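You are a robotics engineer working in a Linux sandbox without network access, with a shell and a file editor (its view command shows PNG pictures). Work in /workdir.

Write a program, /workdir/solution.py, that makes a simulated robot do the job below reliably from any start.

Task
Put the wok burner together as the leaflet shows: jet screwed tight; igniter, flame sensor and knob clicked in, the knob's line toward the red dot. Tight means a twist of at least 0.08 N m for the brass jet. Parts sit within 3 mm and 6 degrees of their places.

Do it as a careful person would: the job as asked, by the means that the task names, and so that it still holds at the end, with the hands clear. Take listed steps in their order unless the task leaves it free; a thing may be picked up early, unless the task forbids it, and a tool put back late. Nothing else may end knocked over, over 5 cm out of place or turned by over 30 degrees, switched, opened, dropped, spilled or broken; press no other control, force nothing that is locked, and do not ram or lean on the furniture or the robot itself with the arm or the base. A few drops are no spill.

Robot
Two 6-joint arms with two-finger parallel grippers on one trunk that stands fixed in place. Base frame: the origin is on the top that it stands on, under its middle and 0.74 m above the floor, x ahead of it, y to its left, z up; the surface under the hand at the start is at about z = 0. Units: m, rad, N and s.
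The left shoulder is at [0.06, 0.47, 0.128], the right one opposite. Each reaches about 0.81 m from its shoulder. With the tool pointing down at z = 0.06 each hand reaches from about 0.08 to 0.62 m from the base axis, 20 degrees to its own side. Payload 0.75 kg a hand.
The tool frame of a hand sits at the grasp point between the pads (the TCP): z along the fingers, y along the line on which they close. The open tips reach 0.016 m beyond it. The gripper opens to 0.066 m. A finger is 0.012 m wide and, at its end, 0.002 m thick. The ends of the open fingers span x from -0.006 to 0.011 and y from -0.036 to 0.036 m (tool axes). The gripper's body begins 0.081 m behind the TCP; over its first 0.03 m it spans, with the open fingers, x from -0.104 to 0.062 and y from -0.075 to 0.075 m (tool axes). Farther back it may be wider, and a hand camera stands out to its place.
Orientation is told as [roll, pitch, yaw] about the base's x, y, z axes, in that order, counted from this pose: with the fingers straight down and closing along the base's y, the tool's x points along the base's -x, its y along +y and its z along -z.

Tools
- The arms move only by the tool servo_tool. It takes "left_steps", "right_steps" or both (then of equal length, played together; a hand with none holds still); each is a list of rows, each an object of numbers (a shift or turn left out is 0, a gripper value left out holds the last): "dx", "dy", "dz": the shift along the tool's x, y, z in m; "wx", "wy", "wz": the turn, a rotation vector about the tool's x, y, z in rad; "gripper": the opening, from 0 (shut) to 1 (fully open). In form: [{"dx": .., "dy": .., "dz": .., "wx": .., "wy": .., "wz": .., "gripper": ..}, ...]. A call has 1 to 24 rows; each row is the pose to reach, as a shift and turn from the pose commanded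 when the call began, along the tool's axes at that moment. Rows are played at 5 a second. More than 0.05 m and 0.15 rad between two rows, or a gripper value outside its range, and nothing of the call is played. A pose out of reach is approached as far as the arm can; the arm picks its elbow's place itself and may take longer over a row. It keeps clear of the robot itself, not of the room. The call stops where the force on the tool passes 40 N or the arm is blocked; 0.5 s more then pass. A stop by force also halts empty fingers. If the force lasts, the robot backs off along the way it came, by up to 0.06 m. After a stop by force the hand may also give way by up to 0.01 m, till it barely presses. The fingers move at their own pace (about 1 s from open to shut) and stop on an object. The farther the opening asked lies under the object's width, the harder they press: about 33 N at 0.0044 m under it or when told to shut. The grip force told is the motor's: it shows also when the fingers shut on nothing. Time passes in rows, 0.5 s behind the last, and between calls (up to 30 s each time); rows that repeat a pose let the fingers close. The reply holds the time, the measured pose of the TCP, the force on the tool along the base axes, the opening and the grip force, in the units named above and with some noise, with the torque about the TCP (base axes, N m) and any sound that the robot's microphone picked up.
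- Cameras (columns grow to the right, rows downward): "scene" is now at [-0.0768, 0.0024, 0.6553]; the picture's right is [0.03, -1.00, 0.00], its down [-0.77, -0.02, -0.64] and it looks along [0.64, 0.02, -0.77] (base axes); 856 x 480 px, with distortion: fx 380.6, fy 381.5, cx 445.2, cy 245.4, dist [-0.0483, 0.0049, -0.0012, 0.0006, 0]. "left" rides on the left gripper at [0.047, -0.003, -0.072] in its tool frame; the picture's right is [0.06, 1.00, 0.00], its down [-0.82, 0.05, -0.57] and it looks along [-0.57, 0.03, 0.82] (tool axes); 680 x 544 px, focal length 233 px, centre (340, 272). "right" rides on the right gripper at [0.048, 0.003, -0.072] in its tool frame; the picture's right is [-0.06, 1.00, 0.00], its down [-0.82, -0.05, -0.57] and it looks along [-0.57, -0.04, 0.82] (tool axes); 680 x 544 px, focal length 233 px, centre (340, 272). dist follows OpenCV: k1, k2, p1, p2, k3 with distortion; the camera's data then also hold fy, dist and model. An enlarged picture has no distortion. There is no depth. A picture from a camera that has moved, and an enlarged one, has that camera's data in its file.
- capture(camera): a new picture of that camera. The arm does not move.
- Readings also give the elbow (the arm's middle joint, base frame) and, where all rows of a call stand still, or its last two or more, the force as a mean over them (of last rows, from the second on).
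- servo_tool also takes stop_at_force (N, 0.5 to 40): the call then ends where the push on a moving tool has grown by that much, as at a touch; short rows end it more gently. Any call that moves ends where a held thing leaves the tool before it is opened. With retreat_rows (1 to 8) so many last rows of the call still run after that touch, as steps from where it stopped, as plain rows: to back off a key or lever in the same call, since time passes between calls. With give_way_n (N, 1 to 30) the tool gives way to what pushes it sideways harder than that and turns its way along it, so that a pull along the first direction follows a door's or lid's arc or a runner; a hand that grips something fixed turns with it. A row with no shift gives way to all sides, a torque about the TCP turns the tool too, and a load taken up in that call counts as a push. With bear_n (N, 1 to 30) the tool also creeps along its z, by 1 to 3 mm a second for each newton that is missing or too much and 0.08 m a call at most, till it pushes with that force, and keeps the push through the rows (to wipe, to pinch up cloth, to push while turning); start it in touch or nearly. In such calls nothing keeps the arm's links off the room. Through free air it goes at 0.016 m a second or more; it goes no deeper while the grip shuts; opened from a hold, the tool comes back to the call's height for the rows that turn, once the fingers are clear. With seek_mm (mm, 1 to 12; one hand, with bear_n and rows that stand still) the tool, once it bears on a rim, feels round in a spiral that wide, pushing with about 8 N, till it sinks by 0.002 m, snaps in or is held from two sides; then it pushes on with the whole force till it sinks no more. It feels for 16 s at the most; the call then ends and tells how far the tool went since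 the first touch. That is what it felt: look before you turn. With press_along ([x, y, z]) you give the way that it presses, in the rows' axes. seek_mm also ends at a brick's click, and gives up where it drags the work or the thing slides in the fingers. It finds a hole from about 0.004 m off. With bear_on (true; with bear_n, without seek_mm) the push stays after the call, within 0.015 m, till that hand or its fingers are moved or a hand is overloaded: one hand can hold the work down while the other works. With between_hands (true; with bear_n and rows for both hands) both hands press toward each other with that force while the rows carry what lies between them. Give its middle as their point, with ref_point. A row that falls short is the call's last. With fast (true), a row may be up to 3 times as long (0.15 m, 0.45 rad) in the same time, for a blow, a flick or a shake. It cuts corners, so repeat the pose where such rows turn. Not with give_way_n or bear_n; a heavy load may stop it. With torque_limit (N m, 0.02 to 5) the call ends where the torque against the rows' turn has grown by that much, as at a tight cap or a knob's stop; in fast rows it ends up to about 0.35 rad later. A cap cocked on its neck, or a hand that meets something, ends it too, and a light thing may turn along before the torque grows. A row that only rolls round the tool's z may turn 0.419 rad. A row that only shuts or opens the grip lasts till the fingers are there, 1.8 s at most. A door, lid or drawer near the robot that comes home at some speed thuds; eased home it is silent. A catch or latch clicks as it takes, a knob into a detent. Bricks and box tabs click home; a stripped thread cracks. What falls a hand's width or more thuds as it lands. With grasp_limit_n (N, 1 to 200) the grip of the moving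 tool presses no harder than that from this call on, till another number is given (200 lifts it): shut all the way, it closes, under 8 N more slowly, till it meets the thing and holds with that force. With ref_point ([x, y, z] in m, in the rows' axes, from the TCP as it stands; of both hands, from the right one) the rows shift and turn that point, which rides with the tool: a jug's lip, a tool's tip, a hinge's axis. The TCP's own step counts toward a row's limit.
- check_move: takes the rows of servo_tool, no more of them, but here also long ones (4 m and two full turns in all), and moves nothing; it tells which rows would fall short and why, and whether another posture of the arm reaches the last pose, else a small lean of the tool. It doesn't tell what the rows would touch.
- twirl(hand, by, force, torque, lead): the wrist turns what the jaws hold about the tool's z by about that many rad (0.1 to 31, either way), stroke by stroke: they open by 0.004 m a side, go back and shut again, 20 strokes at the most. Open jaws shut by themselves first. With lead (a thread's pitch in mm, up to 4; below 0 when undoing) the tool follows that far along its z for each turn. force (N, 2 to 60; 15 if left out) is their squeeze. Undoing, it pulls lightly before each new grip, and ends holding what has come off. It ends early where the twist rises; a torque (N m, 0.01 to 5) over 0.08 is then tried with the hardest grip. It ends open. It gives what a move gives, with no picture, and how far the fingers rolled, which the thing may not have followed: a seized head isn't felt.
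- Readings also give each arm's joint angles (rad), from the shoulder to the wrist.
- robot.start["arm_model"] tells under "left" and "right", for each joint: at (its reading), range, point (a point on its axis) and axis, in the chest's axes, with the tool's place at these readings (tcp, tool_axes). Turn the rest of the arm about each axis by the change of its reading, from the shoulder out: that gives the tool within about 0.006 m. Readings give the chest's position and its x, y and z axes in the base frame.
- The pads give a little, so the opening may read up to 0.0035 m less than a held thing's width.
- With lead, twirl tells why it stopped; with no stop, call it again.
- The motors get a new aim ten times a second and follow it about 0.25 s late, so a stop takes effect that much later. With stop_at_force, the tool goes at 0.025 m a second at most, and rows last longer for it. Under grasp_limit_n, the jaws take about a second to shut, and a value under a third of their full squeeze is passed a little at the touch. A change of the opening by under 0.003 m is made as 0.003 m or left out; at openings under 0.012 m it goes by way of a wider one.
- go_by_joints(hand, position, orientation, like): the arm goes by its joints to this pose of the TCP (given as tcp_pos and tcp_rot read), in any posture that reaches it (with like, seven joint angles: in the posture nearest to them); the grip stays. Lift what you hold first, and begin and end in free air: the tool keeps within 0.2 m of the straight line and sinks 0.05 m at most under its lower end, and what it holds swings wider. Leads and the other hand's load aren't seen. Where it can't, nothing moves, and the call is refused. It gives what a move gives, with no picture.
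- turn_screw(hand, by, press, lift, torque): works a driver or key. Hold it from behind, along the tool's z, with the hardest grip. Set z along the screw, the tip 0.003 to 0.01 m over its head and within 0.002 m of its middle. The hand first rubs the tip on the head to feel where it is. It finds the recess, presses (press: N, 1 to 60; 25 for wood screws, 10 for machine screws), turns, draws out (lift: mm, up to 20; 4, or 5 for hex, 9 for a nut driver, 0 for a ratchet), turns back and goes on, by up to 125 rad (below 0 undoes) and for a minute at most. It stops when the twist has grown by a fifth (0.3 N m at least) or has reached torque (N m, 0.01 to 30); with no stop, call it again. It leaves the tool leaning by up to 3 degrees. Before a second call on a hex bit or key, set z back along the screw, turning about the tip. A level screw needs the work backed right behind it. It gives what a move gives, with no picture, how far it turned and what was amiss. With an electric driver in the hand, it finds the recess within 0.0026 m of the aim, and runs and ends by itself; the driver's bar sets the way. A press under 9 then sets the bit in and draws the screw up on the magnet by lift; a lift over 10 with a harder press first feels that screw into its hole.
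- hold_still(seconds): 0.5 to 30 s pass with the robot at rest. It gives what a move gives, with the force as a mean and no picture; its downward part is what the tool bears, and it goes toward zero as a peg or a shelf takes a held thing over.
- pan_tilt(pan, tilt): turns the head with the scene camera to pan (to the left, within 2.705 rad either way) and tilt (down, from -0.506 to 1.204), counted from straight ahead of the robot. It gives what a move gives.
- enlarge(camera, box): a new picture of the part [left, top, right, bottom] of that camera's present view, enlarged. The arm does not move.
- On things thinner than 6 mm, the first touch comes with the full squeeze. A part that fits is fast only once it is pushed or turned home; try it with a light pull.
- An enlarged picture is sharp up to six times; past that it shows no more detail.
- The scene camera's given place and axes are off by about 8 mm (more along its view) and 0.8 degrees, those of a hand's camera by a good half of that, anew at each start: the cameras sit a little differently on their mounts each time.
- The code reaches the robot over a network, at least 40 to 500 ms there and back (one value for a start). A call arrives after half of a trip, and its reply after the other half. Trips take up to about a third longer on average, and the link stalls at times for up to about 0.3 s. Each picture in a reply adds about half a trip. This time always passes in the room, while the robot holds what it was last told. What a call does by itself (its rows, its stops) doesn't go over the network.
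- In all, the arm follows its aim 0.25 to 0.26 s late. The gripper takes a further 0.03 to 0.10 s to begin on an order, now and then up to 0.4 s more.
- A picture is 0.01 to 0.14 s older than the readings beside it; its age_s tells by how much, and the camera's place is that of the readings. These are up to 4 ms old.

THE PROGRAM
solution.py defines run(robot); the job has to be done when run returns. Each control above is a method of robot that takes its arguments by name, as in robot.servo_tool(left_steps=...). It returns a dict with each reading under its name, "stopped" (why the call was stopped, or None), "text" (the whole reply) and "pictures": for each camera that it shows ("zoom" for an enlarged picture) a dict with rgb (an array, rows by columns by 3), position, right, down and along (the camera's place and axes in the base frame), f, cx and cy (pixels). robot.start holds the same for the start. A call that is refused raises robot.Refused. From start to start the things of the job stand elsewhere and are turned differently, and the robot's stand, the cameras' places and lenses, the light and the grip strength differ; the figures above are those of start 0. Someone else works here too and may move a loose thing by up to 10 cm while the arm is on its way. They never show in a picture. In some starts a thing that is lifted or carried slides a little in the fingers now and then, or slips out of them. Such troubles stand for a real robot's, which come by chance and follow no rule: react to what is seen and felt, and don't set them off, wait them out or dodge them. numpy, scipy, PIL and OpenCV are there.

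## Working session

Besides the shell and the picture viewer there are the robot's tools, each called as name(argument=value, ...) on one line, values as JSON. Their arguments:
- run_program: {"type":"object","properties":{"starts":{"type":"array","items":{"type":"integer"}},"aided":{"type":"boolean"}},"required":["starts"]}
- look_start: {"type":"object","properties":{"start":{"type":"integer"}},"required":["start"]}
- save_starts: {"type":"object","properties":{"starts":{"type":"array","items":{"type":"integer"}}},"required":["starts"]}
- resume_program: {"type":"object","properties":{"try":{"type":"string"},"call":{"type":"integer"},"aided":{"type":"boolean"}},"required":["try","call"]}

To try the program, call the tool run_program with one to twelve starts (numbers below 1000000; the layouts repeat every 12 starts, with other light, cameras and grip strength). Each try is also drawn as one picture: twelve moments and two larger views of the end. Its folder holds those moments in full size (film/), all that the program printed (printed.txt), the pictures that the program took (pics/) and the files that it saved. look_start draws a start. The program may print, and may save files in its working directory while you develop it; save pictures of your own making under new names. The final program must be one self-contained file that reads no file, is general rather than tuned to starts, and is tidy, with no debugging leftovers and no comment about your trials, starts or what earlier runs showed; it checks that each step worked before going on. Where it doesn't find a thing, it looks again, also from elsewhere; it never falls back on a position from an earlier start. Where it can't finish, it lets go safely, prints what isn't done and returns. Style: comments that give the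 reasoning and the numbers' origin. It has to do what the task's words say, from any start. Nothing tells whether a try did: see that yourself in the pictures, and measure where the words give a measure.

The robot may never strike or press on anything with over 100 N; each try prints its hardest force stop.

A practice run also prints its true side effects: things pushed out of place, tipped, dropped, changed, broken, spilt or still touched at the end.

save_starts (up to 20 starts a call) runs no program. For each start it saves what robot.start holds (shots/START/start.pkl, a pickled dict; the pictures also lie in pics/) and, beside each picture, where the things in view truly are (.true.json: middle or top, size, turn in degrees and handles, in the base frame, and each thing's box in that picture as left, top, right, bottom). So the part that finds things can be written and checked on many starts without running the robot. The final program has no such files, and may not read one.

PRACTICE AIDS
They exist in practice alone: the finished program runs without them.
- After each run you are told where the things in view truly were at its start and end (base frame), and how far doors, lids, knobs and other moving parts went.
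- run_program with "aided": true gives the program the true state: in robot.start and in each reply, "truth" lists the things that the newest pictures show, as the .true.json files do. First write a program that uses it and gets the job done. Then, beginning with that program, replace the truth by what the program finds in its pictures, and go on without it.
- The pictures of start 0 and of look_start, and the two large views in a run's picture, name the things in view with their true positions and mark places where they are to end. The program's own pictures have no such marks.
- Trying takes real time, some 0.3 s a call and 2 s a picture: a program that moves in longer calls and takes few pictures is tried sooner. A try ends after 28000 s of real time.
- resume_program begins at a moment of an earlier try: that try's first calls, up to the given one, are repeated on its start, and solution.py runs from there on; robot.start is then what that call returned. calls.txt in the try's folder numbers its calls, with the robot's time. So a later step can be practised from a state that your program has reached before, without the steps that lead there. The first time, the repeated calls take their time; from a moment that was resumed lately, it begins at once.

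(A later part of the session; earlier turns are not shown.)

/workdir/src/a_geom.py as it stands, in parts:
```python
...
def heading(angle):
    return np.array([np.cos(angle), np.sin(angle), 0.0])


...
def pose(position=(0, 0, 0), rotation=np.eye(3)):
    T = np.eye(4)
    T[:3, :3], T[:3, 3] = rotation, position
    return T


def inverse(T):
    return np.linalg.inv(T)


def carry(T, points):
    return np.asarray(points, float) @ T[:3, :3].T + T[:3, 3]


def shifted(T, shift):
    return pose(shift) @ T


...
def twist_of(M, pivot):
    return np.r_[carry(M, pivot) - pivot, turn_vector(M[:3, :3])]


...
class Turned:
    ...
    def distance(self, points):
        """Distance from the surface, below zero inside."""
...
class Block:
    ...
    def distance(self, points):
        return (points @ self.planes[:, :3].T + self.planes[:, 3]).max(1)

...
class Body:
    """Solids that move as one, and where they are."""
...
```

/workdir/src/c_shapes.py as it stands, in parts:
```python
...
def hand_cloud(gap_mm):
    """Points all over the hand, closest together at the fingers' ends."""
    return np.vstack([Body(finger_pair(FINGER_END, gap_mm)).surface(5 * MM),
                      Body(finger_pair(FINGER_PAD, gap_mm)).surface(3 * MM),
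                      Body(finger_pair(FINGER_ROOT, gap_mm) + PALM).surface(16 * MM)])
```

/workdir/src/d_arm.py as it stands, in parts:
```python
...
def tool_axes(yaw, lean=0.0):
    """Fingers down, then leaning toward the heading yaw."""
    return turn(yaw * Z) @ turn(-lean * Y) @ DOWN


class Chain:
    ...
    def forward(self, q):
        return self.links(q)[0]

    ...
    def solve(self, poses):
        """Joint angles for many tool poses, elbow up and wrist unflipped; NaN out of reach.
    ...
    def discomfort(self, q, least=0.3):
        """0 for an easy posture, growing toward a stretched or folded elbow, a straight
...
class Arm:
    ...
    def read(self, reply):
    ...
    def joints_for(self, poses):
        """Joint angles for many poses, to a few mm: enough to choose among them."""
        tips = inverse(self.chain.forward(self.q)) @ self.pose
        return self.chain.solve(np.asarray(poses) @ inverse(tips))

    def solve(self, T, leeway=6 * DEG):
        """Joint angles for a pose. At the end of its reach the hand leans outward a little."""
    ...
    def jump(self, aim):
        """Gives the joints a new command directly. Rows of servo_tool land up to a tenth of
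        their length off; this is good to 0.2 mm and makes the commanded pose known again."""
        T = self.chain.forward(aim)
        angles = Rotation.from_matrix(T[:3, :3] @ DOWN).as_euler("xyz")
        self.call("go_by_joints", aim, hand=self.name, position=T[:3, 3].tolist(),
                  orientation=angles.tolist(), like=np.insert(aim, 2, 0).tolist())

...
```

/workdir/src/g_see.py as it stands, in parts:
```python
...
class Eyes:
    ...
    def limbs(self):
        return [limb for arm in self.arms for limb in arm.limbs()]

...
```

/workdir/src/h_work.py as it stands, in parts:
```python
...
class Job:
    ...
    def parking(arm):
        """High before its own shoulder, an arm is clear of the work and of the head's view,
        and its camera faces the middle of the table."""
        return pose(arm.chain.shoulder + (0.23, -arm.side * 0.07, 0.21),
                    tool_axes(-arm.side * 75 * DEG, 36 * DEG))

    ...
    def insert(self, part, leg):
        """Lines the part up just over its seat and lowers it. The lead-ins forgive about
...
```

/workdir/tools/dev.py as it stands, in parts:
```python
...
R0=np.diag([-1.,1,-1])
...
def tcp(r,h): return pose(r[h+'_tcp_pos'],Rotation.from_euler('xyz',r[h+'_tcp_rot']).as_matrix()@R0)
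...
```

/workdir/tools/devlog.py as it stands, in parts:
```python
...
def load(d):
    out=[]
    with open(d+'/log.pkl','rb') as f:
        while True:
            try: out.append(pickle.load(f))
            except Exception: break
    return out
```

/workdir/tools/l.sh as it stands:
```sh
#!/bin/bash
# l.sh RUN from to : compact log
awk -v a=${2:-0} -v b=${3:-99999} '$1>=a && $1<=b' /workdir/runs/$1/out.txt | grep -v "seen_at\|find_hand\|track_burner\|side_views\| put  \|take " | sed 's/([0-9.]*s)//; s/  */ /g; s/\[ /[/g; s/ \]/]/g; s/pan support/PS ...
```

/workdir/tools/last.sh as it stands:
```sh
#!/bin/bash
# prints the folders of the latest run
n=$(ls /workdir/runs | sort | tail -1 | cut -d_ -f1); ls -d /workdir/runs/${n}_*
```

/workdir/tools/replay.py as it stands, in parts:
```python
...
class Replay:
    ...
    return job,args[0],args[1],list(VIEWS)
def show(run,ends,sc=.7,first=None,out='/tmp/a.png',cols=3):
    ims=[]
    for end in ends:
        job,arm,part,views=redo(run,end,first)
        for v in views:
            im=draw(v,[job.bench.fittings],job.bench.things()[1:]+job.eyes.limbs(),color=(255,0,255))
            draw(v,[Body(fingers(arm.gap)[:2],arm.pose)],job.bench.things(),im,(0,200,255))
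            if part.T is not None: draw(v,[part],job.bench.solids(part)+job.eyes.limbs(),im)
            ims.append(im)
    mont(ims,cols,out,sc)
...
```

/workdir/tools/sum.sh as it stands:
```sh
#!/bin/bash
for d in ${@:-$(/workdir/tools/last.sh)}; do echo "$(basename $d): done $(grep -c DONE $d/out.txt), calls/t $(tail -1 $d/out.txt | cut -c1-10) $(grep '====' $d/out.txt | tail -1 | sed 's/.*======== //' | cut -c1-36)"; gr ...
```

```bash
cd /workdir; ls runs | tail -30; ls runs/024_start136; tools/sum.sh; df -h /workdir | tail -1
```

```text
020_start127
021_start120
021_start125
021_start127
021_start130
022_start126
023_start132
023_start133
023_start134
023_start135
023_start136
023_start137
023_start138
023_start139
023_start140
023_start141
023_start142
023_start143
024_start132
024_start133
024_start134
024_start135
024_start136
024_start137
024_start138
024_start139
024_start140
024_start141
024_start142
024_start143
calls.txt
film
film.png
log.pkl
out.txt
pics
printed.txt
rec.pkl
solution.py
024_start132: done 9, calls/t 2011  2037 pan support FAILED wall 3133 0.30/20
 522   629 put   (1.6s)  !!the right hand has no free way to [0.36 0.06 0.1 ]
 529   639 put  (2.8s)  !!the crown is not to be seen at the right hand
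 536   644 put  (1.0s)  !!the crown is not to be seen at the right hand
 538   648 RECOVER Trouble: the right hand has no free way to [ 0.4  -0.18  0.02]
 784   887 put  (10.6s)  !!the pan support does not go in
1081  1154 put  (19.4s)  !!the pan support does not go in
1220  1280 put  (10.0s)  !!the right hand does not reach [ 0.29 -0.01  0.11]
1571  1618 put  (21.9s)  !!the pan support does not go in
1908  1924 put  (23.0s)  !!the pan support does not go in
1975  1983 put  (4.6s)  !!the right hand does not reach [ 0.29 -0.02  0.09]
2002  2025 RECOVER Trouble: no hand can bring the pan support to its place
2005  2030 RECOVER Trouble: no hand can bring the pan support to its place
2008  2033 RECOVER Trouble: no hand can bring the pan support to its place
2011  2037 RECOVER Trouble: no hand can bring the pan support to its place
024_start133: done 2, calls/t  295   441 flame sensor FAILED wall 734 0.75/14
  41     6 survey jet? ERR [ 0.1 -1.1 -0.6] tilt 180/180; igniter? ERR [1.6 0.2 0.2] tilt 90/90; flame sensor? ERR [ 2.  -0.5 -0.2] tilt 90/90 (30.4s) 
  89   112 survey jet? ERR [ 0.1 -1.1 -0.6] tilt 180/180; igniter? ERR [1.6 0.2 0.2] tilt 90/90; flame sensor? ERR [ 2.  -0.5 -0.2] tilt 90/90 (1.6s) 
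  93   139 RECOVER Trouble: the jet is not where it was seen
 105   148 survey jet? ERR [-2.4 -2.8 -0.4] tilt 0/90; igniter? ERR [1.6 0.2 0.2] tilt 90/90; flame sensor? ERR [ 2.  -0.5 -0.2] tilt 90/90 (2.5s) 
 194   296 survey igniter? ERR [1.6 0.2 0.2] tilt 90/90; flame sensor? ERR [ 2.  -0.5 -0.2] tilt 90/90 (1.2s) 
 257   370 survey flame sensor? ERR [ 2.  -0.5 -0.2] tilt 90/90 (1.0s) 
 265   387 RECOVER Trouble: the right arm refused: it found no way there; nothing moved
 275   404 RECOVER Trouble: the right arm refused: it found no way there; nothing moved
 285   422 RECOVER Trouble: the right arm refused: it found no way there; nothing moved
 295   441 RECOVER Trouble: the right arm refused: it found no way there; nothing moved
024_start134: done 2, calls/t  406   467 flame sensor FAILED wall 929 0.22/11
  33     6 survey igniter? ERR [-2.   2.  -0.1] tilt 90/90; flame sensor? NONE (26.0s) 
  93    95 survey igniter? ERR [-2.   2.  -0.1] tilt 90/90; flame sensor? NONE (14.7s) 
 189   237 survey igniter? ERR [-2.   2.  -0.1] tilt 90/90; flame sensor? NONE (12.9s) 
 284   341 survey flame sensor? NONE (12.9s) 
 302   341 survey flame sensor? NONE (13.6s) 
 320   341 survey flame sensor? NONE (15.8s) 
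 324   393 survey flame sensor? NONE (2.8s) 
 333   402 survey flame sensor? NONE (6.4s) 
 339   416 survey flame sensor? NONE (3.3s) 
 343   422 survey flame sensor? NONE (2.3s) 
 354   430 survey flame sensor? NONE (7.6s) 
 361   444 survey flame sensor? NONE (4.1s) 
 364   454 survey flame sensor? NONE  (0.4s) 
 369   462 survey flame sensor? NONE (2.0s) 
 388   467 survey flame sensor? NONE (16.5s) 
 406   467 survey flame sensor? NONE (16.4s) 
024_start135: done 10, calls/t  960   987 pan support FAILED wall 2247 0.14/13
  30     6 survey igniter? ERR [-1.1  2.4 -0.1] tilt 90/90; flame sensor? ERR [-5.8  2.9 -0.9] tilt 90/82; centre disc? ERR [-2.   0.7 -0.3] tilt 0/0 (22.4s) 
  78    89 survey igniter? ERR [-1.1  2.4 -0.1] tilt 90/90; flame sensor? ERR [-5.8  2.9 -0.9] tilt 90/82; centre disc? ERR [-2.   0.7 -0.3] tilt 0/0 (1.2s) 
 178   220 survey igniter? ERR [-2.1  1.4 -0.1] tilt 90/90; flame sensor? ERR [-5.8  3.9 -0.9] tilt 90/82; centre disc? ERR [-2.   0.7 -0.3] tilt 0/0 (1.0s) 
 182   230 RECOVER Trouble: the igniter is not where it was seen
 196   238 survey igniter? ERR [-1.   1.3 -0.4] tilt 90/90; flame sensor? ERR [-5.8  3.9 -0.9] tilt 90/82; centre disc? ERR [-2.   0.7 -0.3] tilt 0/0 (5.0s) 
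 287   342 survey flame sensor? ERR [-5.8  3.9 -0.9] tilt 90/82; centre disc? ERR [-2.   0.7 -0.3] tilt 0/0 (1.0s) 
 348   410 survey centre disc? ERR [-2.   0.7 -0.3] tilt 0/0 (1.2s) 
 389   448 survey centre disc? ERR [-2.   0.7 -0.3] tilt 0/0 (1.0s) 
 426   481 survey centre disc? ERR [-2.   0.7 -0.3] tilt 0/0 (0.7s) 
 463   515 survey centre disc? ERR [-2.   0.7 -0.3] tilt 0/0 (0.7s) 
 524   565 survey centre disc? ERR [-2.   0.7 -0.3] tilt 0/0 (0.4s) 
 569   606 survey centre disc? ERR [-2.   0.7 -0.3] tilt 0/0 (0.4s) 
 650   682 put  (2.5s)  !!the pan support does not sit right
 650   682 RECOVER Trouble: the pan support does not sit right
 719   735 put  (16.9s)  !!the burner is not to be seen
 875   866 put  (24.9s)  !!the burner is not to be seen
 887   889 put  (19.1s)  !!the burner is not to be seen
 912   936 RECOVER Trouble: the pan support is not where it was seen
 934   943 survey pan support? ERR [-26.1 144.8  16.1] tilt 86/0 (11.6s) 
 936   961 RECOVER Trouble: the pan support is not where it was seen
 958   968 survey pan support? ERR [141.8  11.  -32.8] tilt 89/0 (12.5s) 
 960   987 RECOVER Trouble: the pan support is not where it was seen
024_start136: done 11, calls/t 1038  1138 pan support FAILED wall 2190 0.29/15
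  34     6 survey igniter? ERR [-1.6  1.7 -0.2] tilt 91/90; flame sensor? ERR [-3.6  2.3 -0.1] tilt 88/90 (26.7s) 
  82   103 survey igniter? ERR [-1.6  1.7 -0.2] tilt 91/90; flame sensor? ERR [-3.6  2.3 -0.1] tilt 88/90 (1.1s) 
 170   238 survey igniter? ERR [-2.6  1.7 -0.2] tilt 91/90; flame sensor? ERR [-3.6  1.3 -0.1] tilt 88/90 (1.0s) 
 228   306 survey flame sensor? ERR [-3.6  1.3 -0.1] tilt 88/90 (1.0s) 
 907   990 put  (9.4s)  !!the right wrist would have to flip
 914   995 put  (0.9s)  !!the right hand does not reach [ 0.44 -0.07  0.11]
 987  1065 put  (4.2s)  !!the right wrist would have to flip
1013  1110 RECOVER Trouble: the pan support is not where it was seen
1027  1117 survey pan support? ERR [ 12.8   4.8 -29.5] tilt 95/0 (3.5s) 
1029  1127 RECOVER Trouble: no hand can bring the pan support to its place
1032  1132 RECOVER Trouble: no hand can bring the pan support to its place
1035  1135 RECOVER Trouble: no hand can bring the pan support to its place
1038  1138 RECOVER Trouble: no hand can bring the pan support to its place
024_start137: done 5, calls/t  521   576 flame ring FAILED wall 1099 0.76/608
  25     6 survey igniter? ERR [-0.2  0.1  0.1] tilt 90/90; flame sensor? ERR [-0.8  0.1  0.1] tilt 90/90 (18.8s) 
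  73    89 survey igniter? ERR [-0.2  0.1  0.1] tilt 90/90; flame sensor? ERR [-0.8  0.1  0.1] tilt 90/90 (1.4s) 
 176   234 survey igniter? ERR [-0.2  0.1  0.1] tilt 90/90; flame sensor? ERR [-0.8  0.1  0.1] tilt 90/90 (1.1s) 
 291   342 survey flame sensor? ERR [-0.8  0.1  0.1] tilt 90/90 (1.1s) 
 510   570 put  (2.0s)  !!the flame ring has slipped out of the left hand
 510   570 RECOVER Trouble: the flame ring has slipped out of the left hand
 521   576 survey flame ring ERR [ 17.1   3.  -20.4] tilt 3/0 (1.8s) 
 521   576 RECOVER Trouble: no hand can bring the flame ring to its place
 521   576 RECOVER Trouble: no hand can bring the flame ring to its place
 521   576 RECOVER Trouble: no hand can bring the flame ring to its place
 521   576 RECOVER Trouble: no hand can bring the flame ring to its place
024_start138: done 5, calls/t  486   769 flame ring FAILED wall 1064 0.85/283
  25     7 survey igniter? ERR [-3.9  1.1 -0.2] tilt 90/90; flame sensor? ERR [-4.   2.2 -0. ] tilt 91/90 (17.3s) 
  73   112 survey igniter? ERR [-3.9  1.1 -0.2] tilt 90/90; flame sensor? ERR [-4.   2.2 -0. ] tilt 91/90 (1.3s) 
 161   279 survey igniter? ERR [-3.9  2.1 -0.2] tilt 90/90; flame sensor? ERR [-4.   2.2 -0. ] tilt 91/90 (1.1s) 
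 232   381 survey flame sensor? ERR [-4.   2.2 -0. ] tilt 91/90 (1.1s) 
 403   635 put   (1.1s)  !!the flame ring has slipped out of the left hand
 403   635 RECOVER Trouble: the flame ring has slipped out of the left hand
 424   670 put   (1.3s)  !!the flame ring has slipped out of the left hand
 424   670 RECOVER Trouble: the flame ring has slipped out of the left hand
 445   704 put   (0.7s)  !!the flame ring has slipped out of the left hand
 445   704 RECOVER Trouble: the flame ring has slipped out of the left hand
 465   735 RECOVER Trouble: the flame ring has slipped out of the left hand
 486   769 put   (0.8s)  !!the flame ring has slipped out of the left hand
 486   769 RECOVER Trouble: the flame ring has slipped out of the left hand
024_start139: done 10, calls/t 2102  2078 pan support FAILED wall 3759 0.80/23
  31     6 survey igniter? ERR [-2.2  0.7  0. ] tilt 90/90; flame sensor? ERR [-0.6  0.   0. ] tilt 90/90 (23.4s) 
  79    97 survey igniter? ERR [-2.2  0.7  0. ] tilt 90/90; flame sensor? ERR [-0.6  0.   0. ] tilt 90/90 (1.2s) 
 174   241 survey igniter? ERR [-2.2  1.7  0. ] tilt 90/90; flame sensor? ERR [-0.6  0.   0. ] tilt 90/90 (1.0s) 
 232   302 survey flame sensor? ERR [-0.6  0.   0. ] tilt 90/90 (1.0s) 
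 835   888 put  (9.4s)  !!the pan support does not go in
1100  1119 put  (15.3s)  !!the pan support does not go in
1371  1363 put  (15.7s)  !!the right hand does not reach [ 0.3  -0.01  0.14]
1400  1420 RECOVER Trouble: the pan support seems to lie differently at each look
1713  1701 put  (19.2s)  !!the pan support does not go in
2044  1997 put  (17.2s)  !!the right hand does not reach [ 0.3  -0.    0.12]
2051  2002 put  (0.9s)  !!the right hand does not reach [ 0.3  -0.    0.14]
2066  2030 RECOVER Trouble: the pan support is not where it was seen
2076  2040 survey pan support ERR [ -7.6 -60.2  -0.4] tilt 0/0 (0.8s) 
2078  2047 RECOVER Trouble: the pan support is not where it was seen
2088  2055 survey pan support ERR [ -7.6 -60.2  -0.4] tilt 0/0 (0.9s) 
2090  2062 RECOVER Trouble: the pan support is not where it was seen
2100  2070 survey pan support ERR [ -7.6 -60.2  -0.4] tilt 0/0 (0.9s) 
2102  2078 RECOVER Trouble: the pan support is not where it was seen
024_start140: done 5, calls/t  604   661 flame ring FAILED wall 1079 0.46/273
  26     6 survey igniter? ERR [-1.9  2.2  1.9] tilt 96/90; flame sensor? ERR [-2.6  1.7 -0.1] tilt 90/90; centre disc? ERR [-4.9  0.4  1.2] tilt 27/30 (19.3s) 
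  74    92 survey igniter? ERR [-1.9  2.2  1.9] tilt 96/90; flame sensor? ERR [-2.6  1.7 -0.1] tilt 90/90; centre disc? ERR [-4.9  0.4  1.2] tilt 27/30 (1.1s) 
 207   265 survey igniter? ERR [-1.9  2.2  1.9] tilt 96/90; flame sensor? ERR [-2.6  1.7 -0.1] tilt 90/90; centre disc? ERR [-4.9  0.4  1.2] tilt 27/29 (0.9s) 
 322   377 survey flame sensor? ERR [-2.6  1.7 -0.1] tilt 90/90; centre disc? ERR [-4.9  1.4  1.2] tilt 27/29 (1.0s) 
 395   450 survey centre disc? ERR [-4.9  1.4  1.2] tilt 27/29 (1.2s) 
 436   489 survey centre disc? ERR [-4.9  1.4  1.2] tilt 27/29 (1.0s) 
 481   534 survey centre disc? ERR [-4.9  1.4  1.2] tilt 27/29 (0.9s) 
 516   577 put  (3.1s)  !!the flame ring has slipped out of the left hand
 516   577 RECOVER Trouble: the flame ring has slipped out of the left hand
 532   584 survey flame ring? NONE; centre disc? ERR [-4.9  1.4  1.2] tilt 27/29 (4.1s) 
 544   584 survey flame ring? NONE; centre disc? ERR [-4.9  1.4  1.2] tilt 27/29 (3.9s) 
 556   584 survey flame ring? NONE; centre disc? ERR [-4.9  1.4  1.2] tilt 27/29 (3.8s) 
 558   607 survey flame ring? NONE; centre disc? ERR [-4.9  1.4  1.2] tilt 27/29  (0.5s) 
 561   615 survey flame ring? NONE; centre disc? ERR [-4.9  1.4  1.2] tilt 27/29  (0.5s) 
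 564   622 survey flame ring? NONE; centre disc? ERR [-4.9  1.4  1.2] tilt 27/29  (0.5s) 
 567   630 survey flame ring? NONE; centre disc? ERR [-4.9  1.4  1.2] tilt 27/29  (0.4s) 
 570   636 survey flame ring? NONE; centre disc? ERR [-4.9  1.4  1.2] tilt 27/29  (0.6s) 
 573   643 survey flame ring? NONE; centre disc? ERR [-4.9  1.4  1.2] tilt 27/29  (0.6s) 
 576   650 survey flame ring? NONE; centre disc? ERR [-4.9  1.4  1.2] tilt 27/29  (0.4s) 
 579   658 survey flame ring? NONE; centre disc? ERR [-4.9  1.4  1.2] tilt 27/29  (0.5s) 
 592   661 survey flame ring? NONE; centre disc? ERR [-4.9  1.4  1.2] tilt 27/29 (4.3s) 
 604   661 survey flame ring? NONE; centre disc? ERR [-4.9  1.4  1.2] tilt 27/29 (4.6s) 
024_start141: done 0, calls/t  137   184 jet FAILED wall 320 0.76/1164 0.65/5
  34     6 survey igniter? ERR [-1.4  0.6 -0.1] tilt 90/90; flame sensor? NONE (27.0s) 
  90   112 survey igniter? ERR [-1.4  0.6 -0.1] tilt 90/90; flame sensor? ERR [313.5  95.7  26.5] tilt 119/90 (10.0s) 
 125   170 RECOVER Trouble: the left hand does not reach [ 0.41 -0.02  0.07]
 128   173 RECOVER Trouble: the left hand does not reach [ 0.41 -0.02  0.07]
 131   177 RECOVER Trouble: the left hand does not reach [ 0.41 -0.02  0.07]
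 134   180 RECOVER Trouble: the left hand does not reach [ 0.41 -0.02  0.07]
 137   184 RECOVER Trouble: the left hand does not reach [ 0.41 -0.02  0.07]
024_start142: done 2, calls/t  318   454 flame sensor FAILED wall 705 0.71/13
  28     6 survey igniter? ERR [-0.9  1.4  0.4] tilt 90/90; flame sensor? ERR [-1.   1.2 -0.2] tilt 89/90 (19.4s) 
  76   103 survey igniter? ERR [-0.9  1.4  0.4] tilt 90/90; flame sensor? ERR [-1.   1.2 -0.2] tilt 89/90 (1.2s) 
 164   248 survey igniter? ERR [-0.9  1.4  0.4] tilt 90/90; flame sensor? ERR [-1.   1.2 -0.2] tilt 89/90 (1.1s) 
 232   335 survey flame sensor? ERR [-1.   1.2 -0.2] tilt 89/90 (1.1s) 
 306   439 RECOVER Trouble: the left hand does not reach [0.38 0.01 0.12]
 309   443 RECOVER Trouble: the left hand does not reach [0.38 0.01 0.12]
 312   447 RECOVER Trouble: the left hand does not reach [0.38 0.01 0.12]
 315   451 RECOVER Trouble: the left hand does not reach [0.38 0.01 0.12]
 318   454 RECOVER Trouble: the left hand does not reach [0.38 0.01 0.12]
024_start143: done 2, calls/t  345   414 flame sensor FAILED wall 793 0.29/17
  34     6 survey igniter? ERR [-1.   0.7  1. ] tilt 83/90; flame sensor? NONE (26.4s) 
  87    96 survey igniter? ERR [-1.   0.7  1. ] tilt 83/90; flame sensor? ERR [316.9 111.1  25.9] tilt 121/90 (7.4s) 
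 174   225 survey igniter? ERR [-1.   1.7  1. ] tilt 83/90; flame sensor? ERR [316.9 111.1  25.9] tilt 121/90 (0.8s) 
 241   291 survey flame sensor? ERR [316.9 111.1  25.9] tilt 121/90 (1.0s) 
 243   298 RECOVER Trouble: the flame sensor is not where it was seen
 257   307 survey flame sensor? ERR [1.8 0.5 0.1] tilt 90/90 (5.1s) 
 260   320 RECOVER Trouble: the flame sensor is not where it was seen
 275   331 survey flame sensor? NONE (4.7s) 
 279   340 survey flame sensor? NONE (1.9s) 
 282   350 survey flame sensor? NONE  (0.5s) 
 291   357 survey flame sensor? NONE (5.2s) 
 298   369 survey flame sensor? NONE (3.7s) 
 303   380 survey flame sensor? NONE (2.2s) 
 312   388 survey flame sensor? NONE (5.7s) 
 317   400 survey flame sensor? NONE (2.4s) 
 320   410 survey flame sensor? NONE  (0.6s) 
 335   414 survey flame sensor? NONE (11.0s) 
 345   414 survey flame sensor? NONE (6.2s) 
/dev/vda        252G  4.5G   77G   6% /
```

View /workdir/start0/pics/000_scene.png

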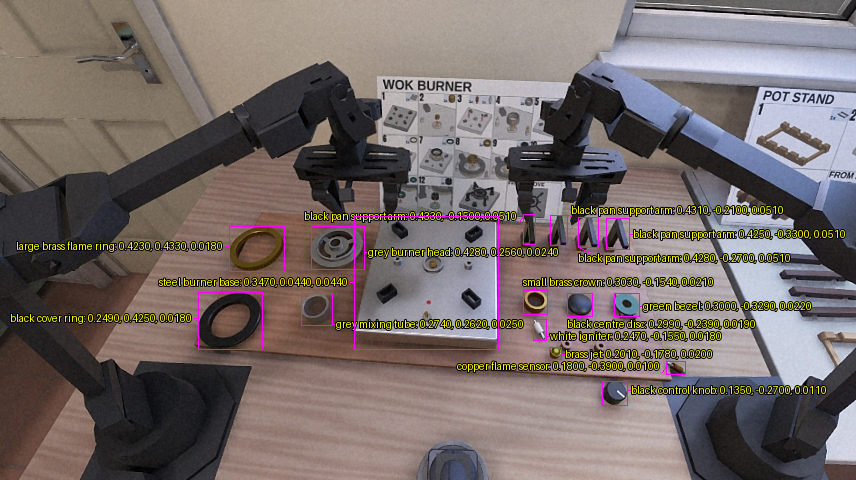

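```bash
cd /workdir && cp -r src bak/src_024 && W=220 tools/l.sh 024_start133 250 266; sed -n 255,270p runs/024_start133/calls.txt | cut -c1-200; cat tools/devlog.py; python3 -c "
import sys; sys.path.insert(0,'tools')
from devlog import load
L=load('runs/024_start133')
for e in L[260:268]: print(e[0],e[1],str(e[2])[:300])
"
```

```text
 250 365 measure left igniter at [0. 68.9 1.8] tilt 0.4 yaw 120.0 ERR [-0.5 0.5 -0.3] tilt 0/0 0.56/456 
 250 365 install ======== igniter DONE wall 647 0.56/456 
 257 370 survey flame sensor? ERR [2. -0.5 -0.2] tilt 90/90 0.77/290 
 258 376 travel right miss [-1.6 0.9 -1.4 -0. 0. 0.3] 
 259 376 inspect right flame sensor at [-216.8 -280.1 -51.1] tilt 90.2 yaw 133.8 ERR [2.3 -1.3 -0.3] tilt 90/90 0.39/170 
 259 376 leg flame sensor n71 tot 7.6 room [12. 12.] | R th-60 [lean30 c1.8] [lean-60 c2.8] 
 260 384 travel right miss [0.7 0.1 -0.9 0.1 -0. -0.1] 
 261 384 inspect right flame sensor at [-217.3 -279.4 -51.4] tilt 90.0 yaw 131.4 ERR [1.7 -0.6 -0.3] tilt 90/90 0.54/140 
 263 387 move right miss [-0.3 -0.1 -0.6 -0.3 -0. 0.1] F[1.8, -0.3, 5.0] gap 24.3 
 264 387 inspect right flame sensor at [-217.3 -279.4 -51.3] tilt 89.9 yaw 132.2 ERR [1.7 -0.7 -0.2] tilt 90/90 0.55/140 
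 265 387 move right miss [5.8 -6.2 15. -0.4 0.2 0.1] F[1.8, -0.3, 5.0] gap 24.3 !!the right arm refused: it found no way there; nothing moved
 265 387 RECOVER Trouble: the right arm refused: it found no way there; nothing moved
 266 389 jaws F[3.0, -0.4, -1.5] gap 29.3 
255 371.4 s enlarge
256 371.7 s enlarge
257 372.0 s enlarge
258 376.2 s servo_tool
259 376.4 s enlarge
260 384.3 s servo_tool
261 384.5 s enlarge
262 385.7 s go_by_joints
263 386.9 s hold_still
264 387.1 s enlarge
265 389.0 s servo_tool
266 390.0 s go_by_joints
267 391.2 s hold_still
268 400.4 s servo_tool
269 401.9 s servo_tool
270 402.1 s enlarge
import pickle, time
class Logged:
    """dev only: records every call"""
    def __init__(s,robot):
        s.r=robot; s.start=robot.start; s.Refused=robot.Refused; s.n=0; s.t=0
        s.f=open('log.pkl','wb'); s.rec('start',{},robot.start); s.last=robot.start; s.truth=robot.start.get('truth')
    def rec(s,name,kw,r):
        d={k:v for k,v in r.items() if k!='pictures'}
        d['pictures']={c:{a:b for a,b in p.items() if a!='rgb'} for c,p in r.get('pictures',{}).items()}
        pickle.dump((s.n,name,kw,d),s.f); s.f.flush()
    def __getattr__(s,name):
        def f(**kw):
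            s.n+=1
            try: r=getattr(s.r,name)(**kw)
            except s.Refused as e:
                s.rec(name,kw,{'text':'REFUSED '+str(e),'stopped':'refused'}); raise
            s.rec(name,kw,r); s.last=r; s.t=r.get('t',s.t)
            if r.get('truth'): s.truth=r['truth']
            return r
        return f
def load(d):
    out=[]
    with open(d+'/log.pkl','rb') as f:
        while True:
            try: out.append(pickle.load(f))
            except Exception: break
    return out
260 servo_tool {'right_steps': [{'dx': -0.002390752886455183, 'dy': -0.0001707530660247647, 'dz': -0.01392600811867243, 'wx': -0.011314596765442813, 'wy': -0.0162663642604732, 'wz': -0.015145201401717465, 'gripper': 0.36363636363636365}, {'dx': 0.0013547504669471772, 'dy': -0.0027412054441864897, 'dz': -0.00866269
261 enlarge {'camera': 'right', 'box': [252, 130, 423, 267]}
262 go_by_joints {'hand': 'right', 'position': [0.17973064931477925, -0.33001649345209316, 0.026017912788687925], 'orientation': [0.04043472943824522, -0.47233782183381057, 2.3719235030572983], 'like': [0.4088782411935849, -0.14800854528529558, 0.0, 2.591516308249769, 0.5043289490923815, 0.9940318532495361, -2.31565
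263 hold_still {'seconds': 0.5}
264 enlarge {'camera': 'right', 'box': [250, 155, 417, 288]}
265 go_by_joints {'hand': 'right', 'position': [0.1729892316032208, -0.3236639769936547, 0.011311323215225377], 'orientation': [0.03623652629175611, -0.47452343690346144, 2.374802258334788], 'like': [0.447865738666444, -0.10218004792210172, 0.0, 2.62113373038894, 0.5517362174634276, 0.9161448523564355, -2.3420370550
266 servo_tool {'right_steps': [{'dx': -4.5273202025464254e-05, 'dy': -0.0008667644949810482, 'dz': -0.001470256027490069, 'wx': 0.0023004012881722106, 'wy': 0.0044192417442551315, 'wz': -0.00021474368759704114}, {'dx': -9.874419463284934e-05, 'dy': -0.0017259925890533434, 'dz': -0.00294928635526015, 'wx': 0.00462
267 go_by_joints {'hand': 'right', 'position': [0.19150663258820655, -0.3368255747884985, 0.048011699096658034], 'orientation': [0.027652262779082948, -0.4538338213871711, 2.3700804610065918], 'like': [0.3666194784162156, -0.21455832925692372, 0.0, 2.5441021485750213, 0.4522451751183521, 1.0861295658215822, -2.27960
```

```bash
cd /workdir && cat > /tmp/q1.py <<'E'
exec(open('/workdir/tools/dev.py').read())
for d in sorted(glob.glob('/workdir/runs/02[0-4]_start*')):
    try: L=load(d)
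    except Exception: continue
    B=[t for t in L[0][3].get('truth',[]) if 'base' in t['name']]
    if not B: continue
    table=B[0]['centre'][2]+.013-.057
    out=[]
    for n,name,kw,r in L:
        if name=='go_by_joints':
            T=pose(kw['position'],Rotation.from_euler('xyz',kw['orientation']).as_matrix()@R0)
            tip=carry(T,[.0025,0,.016]); out.append((tip[2]-table,r['stopped']=='refused',n,tip.round(3)))
    out.sort(key=lambda e:e[0])
    if out: print(d[-12:],'table %.3f'%table,[('%.1f'%(a*1000),'REF' if b else '',n,t[:2].tolist()) for a,b,n,t in out[:2]], sum(o[1] for o in out))
E
python3 /tmp/q1.py
cat > solution.py <<'E'
exec(open('/workdir/tools/dev.py').read())
def run(robot):
    r=robot.start; T=tcp(r,'right'); print(T)
    for dz in (.01,.018,.025,.035,.06):
        print(dz,robot.check_move(right_steps=[dict(dz=dz)])['text'])
    def go(T):
        try:
            r=robot.go_by_joints(hand='right',position=T[:3,3].tolist(),orientation=Rotation.from_matrix(T[:3,:3]@DOWN).as_euler('xyz').tolist(),like=robot.start['right_joint angles']); print('ok',T[:3,3]*1000,r['stopped']); return True
        except robot.Refused as e: print('refused',T[:3,3]*1000,e)
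    for dz in (.018,.016,.014,.012,.01,.006):
        if go(T@pose(dz*Z)): break
    go(T)
    r=robot.servo_tool(right_steps=[dict(dz=d) for d in (.005,.01,.015,.018,.018)]); print(r['text'])
    go(T)
    for s in ((0.01,0,0),(0,0.01,0),(0,0.02,0),(0,.04,0)):
        go(shifted(T@pose(.018*Z),s)); go(T)
E
```

```text
020_start120 table -0.008 [('13.1', '', 282, [0.252, -0.156]), ('16.3', '', 57, [0.203, -0.177])] 0
020_start127 table -0.005 [('12.6', '', 58, [0.155, -0.128]), ('15.0', '', 201, [0.265, -0.21])] 0
021_start120 table -0.008 [('1.9', 'REF', 231, [0.179, -0.392]), ('12.6', '', 145, [0.251, -0.156])] 3
021_start125 table -0.005 [('-1.8', '', 168, [0.181, -0.159]), ('-1.5', '', 164, [0.181, -0.159])] 2
021_start127 table -0.005 [('4.5', '', 239, [0.165, -0.282]), ('4.7', '', 235, [0.164, -0.283])] 0
021_start130 table -0.008 [('6.0', '', 58, [0.168, -0.082]), ('7.6', '', 66, [0.169, -0.082])] 0
023_start132 table -0.006 [('132.6', '', 28, [0.27, 0.12]), ('133.2', '', 49, [0.265, -0.027])] 0
023_start133 table -0.003 [('35.6', '', 65, [0.751, -0.438]), ('37.3', '', 82, [0.744, -0.407])] 0
023_start134 table -0.001 [('133.2', '', 49, [0.277, 0.005]), ('134.3', '', 28, [0.277, 0.152])] 0
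023_start135 table -0.000 [('130.7', '', 49, [0.265, -0.097]), ('135.4', '', 28, [0.258, 0.043])] 0
023_start136 table -0.009 [('129.6', '', 62, [0.667, -0.626]), ('131.6', '', 28, [0.291, 0.082])] 0
023_start137 table -0.008 [('131.5', '', 28, [0.302, 0.118]), ('134.4', '', 49, [0.295, -0.034])] 0
023_start138 table -0.000 [('132.1', '', 28, [0.279, 0.171]), ('134.5', '', 49, [0.273, 0.023])] 0
023_start139 table -0.006 [('131.2', '', 49, [0.273, -0.016]), ('131.3', '', 28, [0.276, 0.12])] 0
023_start140 table -0.003 [('130.7', '', 49, [0.281, -0.013]), ('131.5', '', 28, [0.284, 0.132])] 0
023_start141 table -0.000 [('131.7', '', 49, [0.304, -0.087]), ('134.3', '', 28, [0.302, 0.057])] 0
023_start142 table -0.006 [('133.8', '', 28, [0.288, 0.157]), ('134.6', '', 49, [0.286, 0.003])] 0
023_start143 table -0.009 [('103.2', '', 62, [0.703, -0.383]), ('131.1', '', 49, [0.258, -0.098])] 0
024_start132 table -0.006 [('7.9', '', 244, [0.178, -0.393]), ('13.5', '', 474, [0.255, 0.474])] 0
024_start133 table -0.003 [('-2.3', 'REF', 295, [0.171, -0.323]), ('-1.8', 'REF', 275, [0.172, -0.323])] 4
024_start134 table -0.001 [('1.9', '', 197, [0.172, -0.142]), ('12.1', '', 99, [0.154, -0.136])] 0
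024_start135 table -0.000 [('3.3', '', 84, [0.166, -0.271]), ('11.6', '', 354, [0.118, 0.176])] 0
024_start136 table -0.009 [('12.1', '', 432, [0.354, 0.482]), ('12.7', '', 523, [0.314, -0.272])] 0
024_start137 table -0.008 [('4.2', '', 184, [0.179, -0.162]), ('4.9', '', 308, [0.184, -0.384])] 0
024_start138 table -0.000 [('0.0', '', 240, [0.173, -0.234]), ('8.1', '', 79, [0.181, 0.013])] 0
024_start139 table -0.006 [('6.6', '', 299, [0.18, 0.272]), ('8.1', '', 240, [0.169, -0.285])] 0
024_start140 table -0.003 [('0.1', '', 330, [0.157, -0.23]), ('6.9', '', 401, [0.147, 0.229])] 0
024_start141 table -0.000 [('13.0', '', 96, [0.236, -0.222]), ('29.6', '', 93, [0.238, -0.228])] 0
024_start142 table -0.006 [('6.1', '', 244, [0.206, -0.362]), ('6.6', '', 240, [0.207, -0.362])] 0
024_start143 table -0.009 [('10.7', '', 182, [0.201, -0.234]), ('15.0', '', 93, [0.202, -0.301])] 0
```

resume_program(try="024_start133", call=264, aided=true)

```text
start 133: the program ran to its end; ended at 401 s after 22 calls; force stops 0; side effects: ring sensor is still touched; picture: runs/025_start133/film.png
truly, at the start (base frame, m): grey mixing tube middle [0.161, 0.212, 0.017], turned 65.0 degrees; grey burner head middle [0.421, 0.197, 0.021], turned -88.0 degrees; large brass flame ring middle [0.371, 0.375, 0.016], turned 107.0 degrees; black cover ring middle [0.222, 0.336, 0.015], turned 82.0 degrees; small brass crown middle [0.334, -0.199, 0.018], turned 172.0 degrees; black centre disc middle [0.371, -0.3, 0.016], turned 41.0 degrees; black pan support arm middle [0.462, -0.207, 0.048], turned 2.0 degrees; black pan support arm middle [0.464, -0.267, 0.048], turned 2.0 degrees; black pan support arm middle [0.466, -0.327, 0.048], turned 2.0 degrees; black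 pan support arm middle [0.469, -0.387, 0.048], turned 2.0 degrees; green bezel middle [0.344, -0.397, 0.02], turned -88.0 degrees; brass jet middle [0.164, -0.091, 0.006], turned -74.0 degrees; white igniter middle [0.327, -0.443, 0.015], turned 12.0 degrees; copper flame sensor middle [0.18, -0.323, 0.003], turned 136.0 degrees; black control knob middle [0.268, -0.467, 0.015], turned 96.0 degrees; steel burner base middle [0.359, -0.021, 0.041], turned -88.0 degrees
truly, at the end (base frame, m): grey mixing tube middle [0.161, 0.212, 0.017], turned 65.0 degrees; grey burner head middle [0.421, 0.197, 0.021], turned -88.0 degrees; large brass flame ring middle [0.371, 0.375, 0.016], turned 107.0 degrees; black cover ring middle [0.222, 0.336, 0.015], turned 82.0 degrees; small brass crown middle [0.334, -0.199, 0.018], turned 172.0 degrees; black centre disc middle [0.371, -0.3, 0.016], turned 41.0 degrees; black pan support arm middle [0.462, -0.207, 0.048], turned 2.0 degrees; black pan support arm middle [0.464, -0.267, 0.048], turned 2.0 degrees; black pan support arm middle [0.466, -0.327, 0.048], turned 2.0 degrees; black pan support arm middle [0.469, -0.387, 0.048], turned 2.0 degrees; green bezel middle [0.344, -0.397, 0.02], turned -88.0 degrees; brass jet middle [0.371, -0.02, 0.067], turned 103.0 degrees; white igniter middle [0.369, 0.049, 0.077], turned -52.0 degrees; copper flame sensor middle [0.187, -0.317, 0.003], turned 38.0 degrees; black control knob middle [0.268, -0.467, 0.015], turned 96.0 degrees; cherry parts board middle [0.359, -0.021, 0.01], turned -88.0 degrees
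ches the last pose from here; it does with the tool turned by [-0.244, -0.017, 0.087] rad about the base axes)
0.025 right hand would fall short: row 1 (row 1: the arm would meet the robot's body; short by 0.019 m and 0.0 rad; no clear posture reaches the last pose from here; it does with the tool turned by [-0.244, -0.017, 0.087] rad about the base axes)
0.035 right hand would fall short: row 1 (row 1: the arm would meet the robot's body; short by 0.029 m and 0.0 rad; no clear posture reaches the last pose from here; it does with the tool turned by [-0.244, -0.017, 0.087] rad about the base axes)
0.06 right hand would fall short: row 1 (row 1: the arm would meet the robot's body; short by 0.053 m and 0.0 rad; no clear posture reaches the last pose from here; it does with the tool turned by [-0.244, -0.017, 0.087] rad about the base axes)
refused [ 174.64 -325.5    10.35] it found no way there; nothing moved
refused [ 175.35 -326.07   12.13] it found no way there; nothing moved
refused [ 176.06 -326.63   13.92] it found no way there; nothing moved
refused [ 176.76 -327.2    15.7 ] it found no way there; nothing moved
refused [ 177.47 -327.77   17.48] it found no way there; nothing moved
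ok [ 178.88 -328.9    21.05] None
ok [ 181.  -330.6   26.4] None
t: 392.2
left_tcp_pos: [0.2902, 0.4004, 0.3639]
left_tcp_rot: [0.021, -0.653, -1.293]
left_ft_force: [7.4, -0.1, 5.9]
left_torque: [0.08, -0.18, 0.22]
left_width: 0.0057
left_gripper_force: 0.0
left_joint angles: [-0.234, -0.475, 0.0, 1.703, 0.668, 1.794, -1.326]
left_elbow: [-0.0218, 0.45, 0.422]
right_tcp_pos: [0.1794, -0.3294, 0.0201]
right_tcp_rot: [0.044, -0.468, 2.369]
right_ft_force: [1.9, -0.8, 5.3]
right_torque: [-0.04, 0.22, 0.12]
right_width: 0.0243
right_gripper_force: 0.1
right_joint angles: [0.419, -0.127, 0.0, 2.597, 0.51, 0.965, -2.318]
right_elbow: [0.0789, -0.462, 0.4329]
right hand out of reach, approached as far as the arm can: row 3 (row 3: the arm would meet the robot's body; short by 0.008 m and 0.0 rad)
right joints allow a turn about the tool's z of: [2.618, -0.175]
chest position: [0.0002, 0.0001, 0.1281]
chest axes: [[1.0, 0.0, 0.0], [0.0, 1.0, 0.0], [0.0, 0.0, 1.0]]
head pan, tilt: [0.002, 0.948]
ok [ 181.  -330.6   26.4] None
ok [ 184.64 -325.5    10.35] None
ok [ 181.  -330.6   26.4] None
ok [ 174.64 -315.5    10.35] None
ok [ 181.  -330.6   26.4] None
ok [ 174.64 -305.5    10.35] None
ok [ 181.  -330.6   26.4] None
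ok [ 174.64 -285.5    10.35] None
ok [ 181.  -330.6   26.4] None
```

```bash
cd /workdir && head -8 runs/025_start133/printed.txt; grep -rh "would\|posture" runs/0*/printed.txt | sed 's/[-0-9.]\+/N/g' | cut -c1-330 | sort | uniq -c | sort -rn | head -20; cat /tmp/s1.py
```

```text
[[ 0.64 -0.68 -0.35  0.18]
 [-0.62 -0.73  0.28 -0.33]
 [-0.45  0.04 -0.89  0.03]
 [ 0.    0.    0.    1.  ]]
0.01 right hand would fall short: row 1 (row 1: the arm would meet the robot's body; short by 0.004 m and 0.0 rad; no clear posture reaches the last pose from here; it does with the tool turned by [-0.175, -0.192, 0.017] rad about the base axes)
0.018 right hand would fall short: row 1 (row 1: the arm would meet the robot's body; short by 0.012 m and 0.0 rad; no clear posture reaches the last pose from here; it does with the tool turned by [-0.244, -0.017, 0.087] rad about the base axes)
0.025 right hand would fall short: row 1 (row 1: the arm would meet the robot's body; short by 0.019 m and 0.0 rad; no clear posture reaches the last pose from here; it does with the tool turned by [-0.244, -0.017, 0.087] rad about the base axes)
0.035 right hand would fall short: row 1 (row 1: the arm would meet the robot's body; short by 0.029 m and 0.0 rad; no clear posture reaches the last pose from here; it does with the tool turned by [-0.244, -0.017, 0.087] rad about the base axes)
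      5 N right hand would fall short: row N (row N: the arm would meet the robot's body; short by N m and N rad; no clear posture reaches the last pose from here; it does with the tool turned by [N, N, N] rad about the base axes)
      3 the right wrist would have to flip; trying again
      1 {'stopped': None, 'text': 'right hand would fall short: row N (row N: the arm is stretched; short by N m and N rad; no clear posture reaches the last pose from here)', 'right hand would fall short': 'row N (row N: the arm is stretched; short by N m and N rad; no clear posture reaches the last pose from here)', 'pictures': {}} N
      1 right hand out of reach, approached as far as the arm can: row N (row N: the arm would meet the robot's body; short by N m and N rad)
__name__='x'; exec(open('/workdir/tools/replay.py').read())
for run in sys.argv[1:]:
    D.robot=R=Replay(run,0); D.out=sys.stdout; D.rec=None; D.job=job=Job(R)
    B=[t for t in R.start.get('truth',[]) if 'base' in t['name']]
    D.base=np.array(B[0]['centre'])+.0125*heading((B[0]['yaw']+90)*DEG)+[0,0,.013]
    VIEWS.clear()
    for a in job.arms: a.jump(a.solve(job.parking(a))); a.parked=True
    views=job.eyes.overview(); job.bench=job.eyes.bench
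    job.eyes.head_view=lambda pts:min(views,key=lambda v:abs(v.project(pts.mean(0))[0]/v.size-.5).max())
    job.eyes.survey(job.bench.parts,views,job.eyes.head_view)
```

```bash
cd /workdir && cat > solution.py <<'E'
exec(open('/workdir/tools/dev.py').read())
import time
def run(robot):
    job=Job(robot); arm=job.arms[1]
    for a in job.arms: a.jump(a.solve(job.parking(a)))
    rng=np.random.default_rng(1); out=[]; foot=Body([FOOT],pose(arm.chain.shoulder)); t0=time.time()
    while len(out)<500 and time.time()-t0<420:
        p=arm.chain.shoulder*[1,1,0]+heading(rng.uniform(-.2,1.5))*rng.uniform(.11,.26)+Z*rng.uniform(-.01,.03)
        H=pose(p,tool_axes(rng.uniform(-3.14,3.14),rng.uniform(-1.1,1.1)))
        q=arm.joints_for([H]); gap=rng.choice([24,45])
        if not np.isfinite(arm.chain.discomfort(q,0)[0]): continue
        d=foot.distance(carry(H,hand_cloud(24)),.1).min()
        if not -.03<d<.06: continue
        step=twist_of(inverse(arm.command)@arm.chain.forward(q[0]),np.zeros(3))
        try: r=robot.check_move(right_steps=[dict(zip(("dx","dy","dz","wx","wy","wz"),step.tolist()))])
        except robot.Refused as e: r=dict(text='REF '+str(e))
        out.append((H,q[0],d,r['text']))
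    pickle.dump(out,open('probe.pkl','wb')); print(len(out),time.time()-t0,robot.hold_still(seconds=.5)['t'])
E
```

```text
(no output)
```

run_program(starts=[133], aided=true)

```text
start 133: the program ran to its end; ended at 102 s after 503 calls; force stops 0; side effects: none; picture: runs/026_start133/film.png
truly, at the start (base frame, m): grey mixing tube middle [0.161, 0.212, 0.017], turned 65.0 degrees; grey burner head middle [0.421, 0.197, 0.021], turned -88.0 degrees; large brass flame ring middle [0.371, 0.375, 0.016], turned 107.0 degrees; black cover ring middle [0.222, 0.336, 0.015], turned 82.0 degrees; small brass crown middle [0.334, -0.199, 0.018], turned 172.0 degrees; black centre disc middle [0.371, -0.3, 0.016], turned 41.0 degrees; black pan support arm middle [0.462, -0.207, 0.048], turned 2.0 degrees; black pan support arm middle [0.464, -0.267, 0.048], turned 2.0 degrees; black pan support arm middle [0.466, -0.327, 0.048], turned 2.0 degrees; black pan support arm middle [0.469, -0.387, 0.048], turned 2.0 degrees; green bezel middle [0.344, -0.397, 0.02], turned -88.0 degrees; brass jet middle [0.164, -0.091, 0.006], turned -74.0 degrees; white igniter middle [0.327, -0.443, 0.015], turned 12.0 degrees; copper flame sensor middle [0.18, -0.323, 0.003], turned 136.0 degrees; black control knob middle [0.268, -0.467, 0.015], turned 96.0 degrees; steel burner base middle [0.359, -0.021, 0.041], turned -88.0 degrees
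truly, at the end (base frame, m): grey mixing tube middle [0.161, 0.212, 0.017], turned 65.0 degrees; grey burner head middle [0.421, 0.197, 0.021], turned -88.0 degrees; large brass flame ring middle [0.371, 0.375, 0.016], turned 107.0 degrees; black cover ring middle [0.222, 0.336, 0.015], turned 82.0 degrees; small brass crown middle [0.334, -0.199, 0.018], turned 172.0 degrees; black centre disc middle [0.371, -0.3, 0.016], turned 41.0 degrees; black pan support arm middle [0.462, -0.207, 0.048], turned 2.0 degrees; black pan support arm middle [0.464, -0.267, 0.048], turned 2.0 degrees; black pan support arm middle [0.466, -0.327, 0.048], turned 2.0 degrees; black pan support arm middle [0.469, -0.387, 0.048], turned 2.0 degrees; green bezel middle [0.344, -0.397, 0.02], turned -88.0 degrees; brass jet middle [0.164, -0.091, 0.006], turned -74.0 degrees; white igniter middle [0.327, -0.443, 0.015], turned 12.0 degrees; copper flame sensor middle [0.18, -0.323, 0.003], turned 136.0 degrees; black control knob middle [0.268, -0.467, 0.015], turned 96.0 degrees
500 100.98635387420654 102.0
```

```bash
cd /workdir && cat > /tmp/q2.py <<'E'
__name__='x'; exec(open('/workdir/tools/replay.py').read())
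out=pickle.load(open('runs/026_start133/probe.pkl','rb'))
for k,n in collections.Counter(re.sub(r'[-0-9.]+','N',o[3]) for o in out).most_common(): print(n,k)
arm=Job(Replay('024_start133',0)).arms[1]
bad=np.array(['no clear' in o[3] for o in out]); short=np.array(['short' in o[3] for o in out]); d=np.array([o[2] for o in out])
import matplotlib; matplotlib.use('Agg'); import matplotlib.pyplot as plt
fig,ax=plt.subplots(1,3,figsize=(16,7))
up=[]
for (H,q,_,t),b,s in zip(out,bad,short):
    p=carry(H,hand_cloud(66)); arm.q=q; up.append(arm.limbs()[2].distance(p,.2).min())
    if not s:
        r=np.hypot(*(p-arm.chain.shoulder)[:,:2].T); ax[0].plot(r,p[:,2],'g,'); low=p[:,2]<.02; ax[2].plot(*p[low,:2].T,'g,')
ax[0].set_xlim(0,.2); ax[0].grid(); ax[2].grid()
ax[1].scatter(d,up,c=['r' if b else 'y' if s else 'g' for b,s in zip(bad,short)],s=9); ax[1].grid(); plt.tight_layout(); plt.savefig('/tmp/a.png',dpi=80)
E
python3 /tmp/q2.py
```

```text
296 every row is in reach
117 right hand would fall short: row N (row N: the arm would meet the robot's body; short by N m and N rad; no clear posture reaches the last pose from here; it does with the tool turned by [N, N, N] rad about the base axes)
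35 right hand would fall short: row N (row N: joint N at its end (N is at the shoulder); short by N m and N rad; another posture of the arm reaches the last pose)
24 right hand would fall short: row N (row N: the arm would meet the robot's body; short by N m and N rad; no clear posture reaches the last pose from here)
18 right hand would fall short: row N (row N: the arm would meet the robot's body; short by N m and N rad; another posture of the arm reaches the last pose)
8 right hand would fall short: row N (row N: joint N at its end (N is at the shoulder); short by N m and N rad; no clear posture reaches the last pose from here; it does with the tool turned by [N, N, N] rad about the base axes)
1 right hand would fall short: row N (row N: joint N at its end (N is at the shoulder); short by N m and N rad; no clear posture reaches the last pose from here)
1 right hand would fall short: row N (row N: the arm can't take that pose from this posture; short by N m and N rad; another posture of the arm reaches the last pose)Traceback (most recent call last):
  File "/tmp/q2.py", line 6, in <module>
    import matplotlib; matplotlib.use('Agg'); import matplotlib.pyplot as plt
    ^^^^^^^^^^^^^^^^^
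ModuleNotFoundError: No module named 'matplotlib'
```

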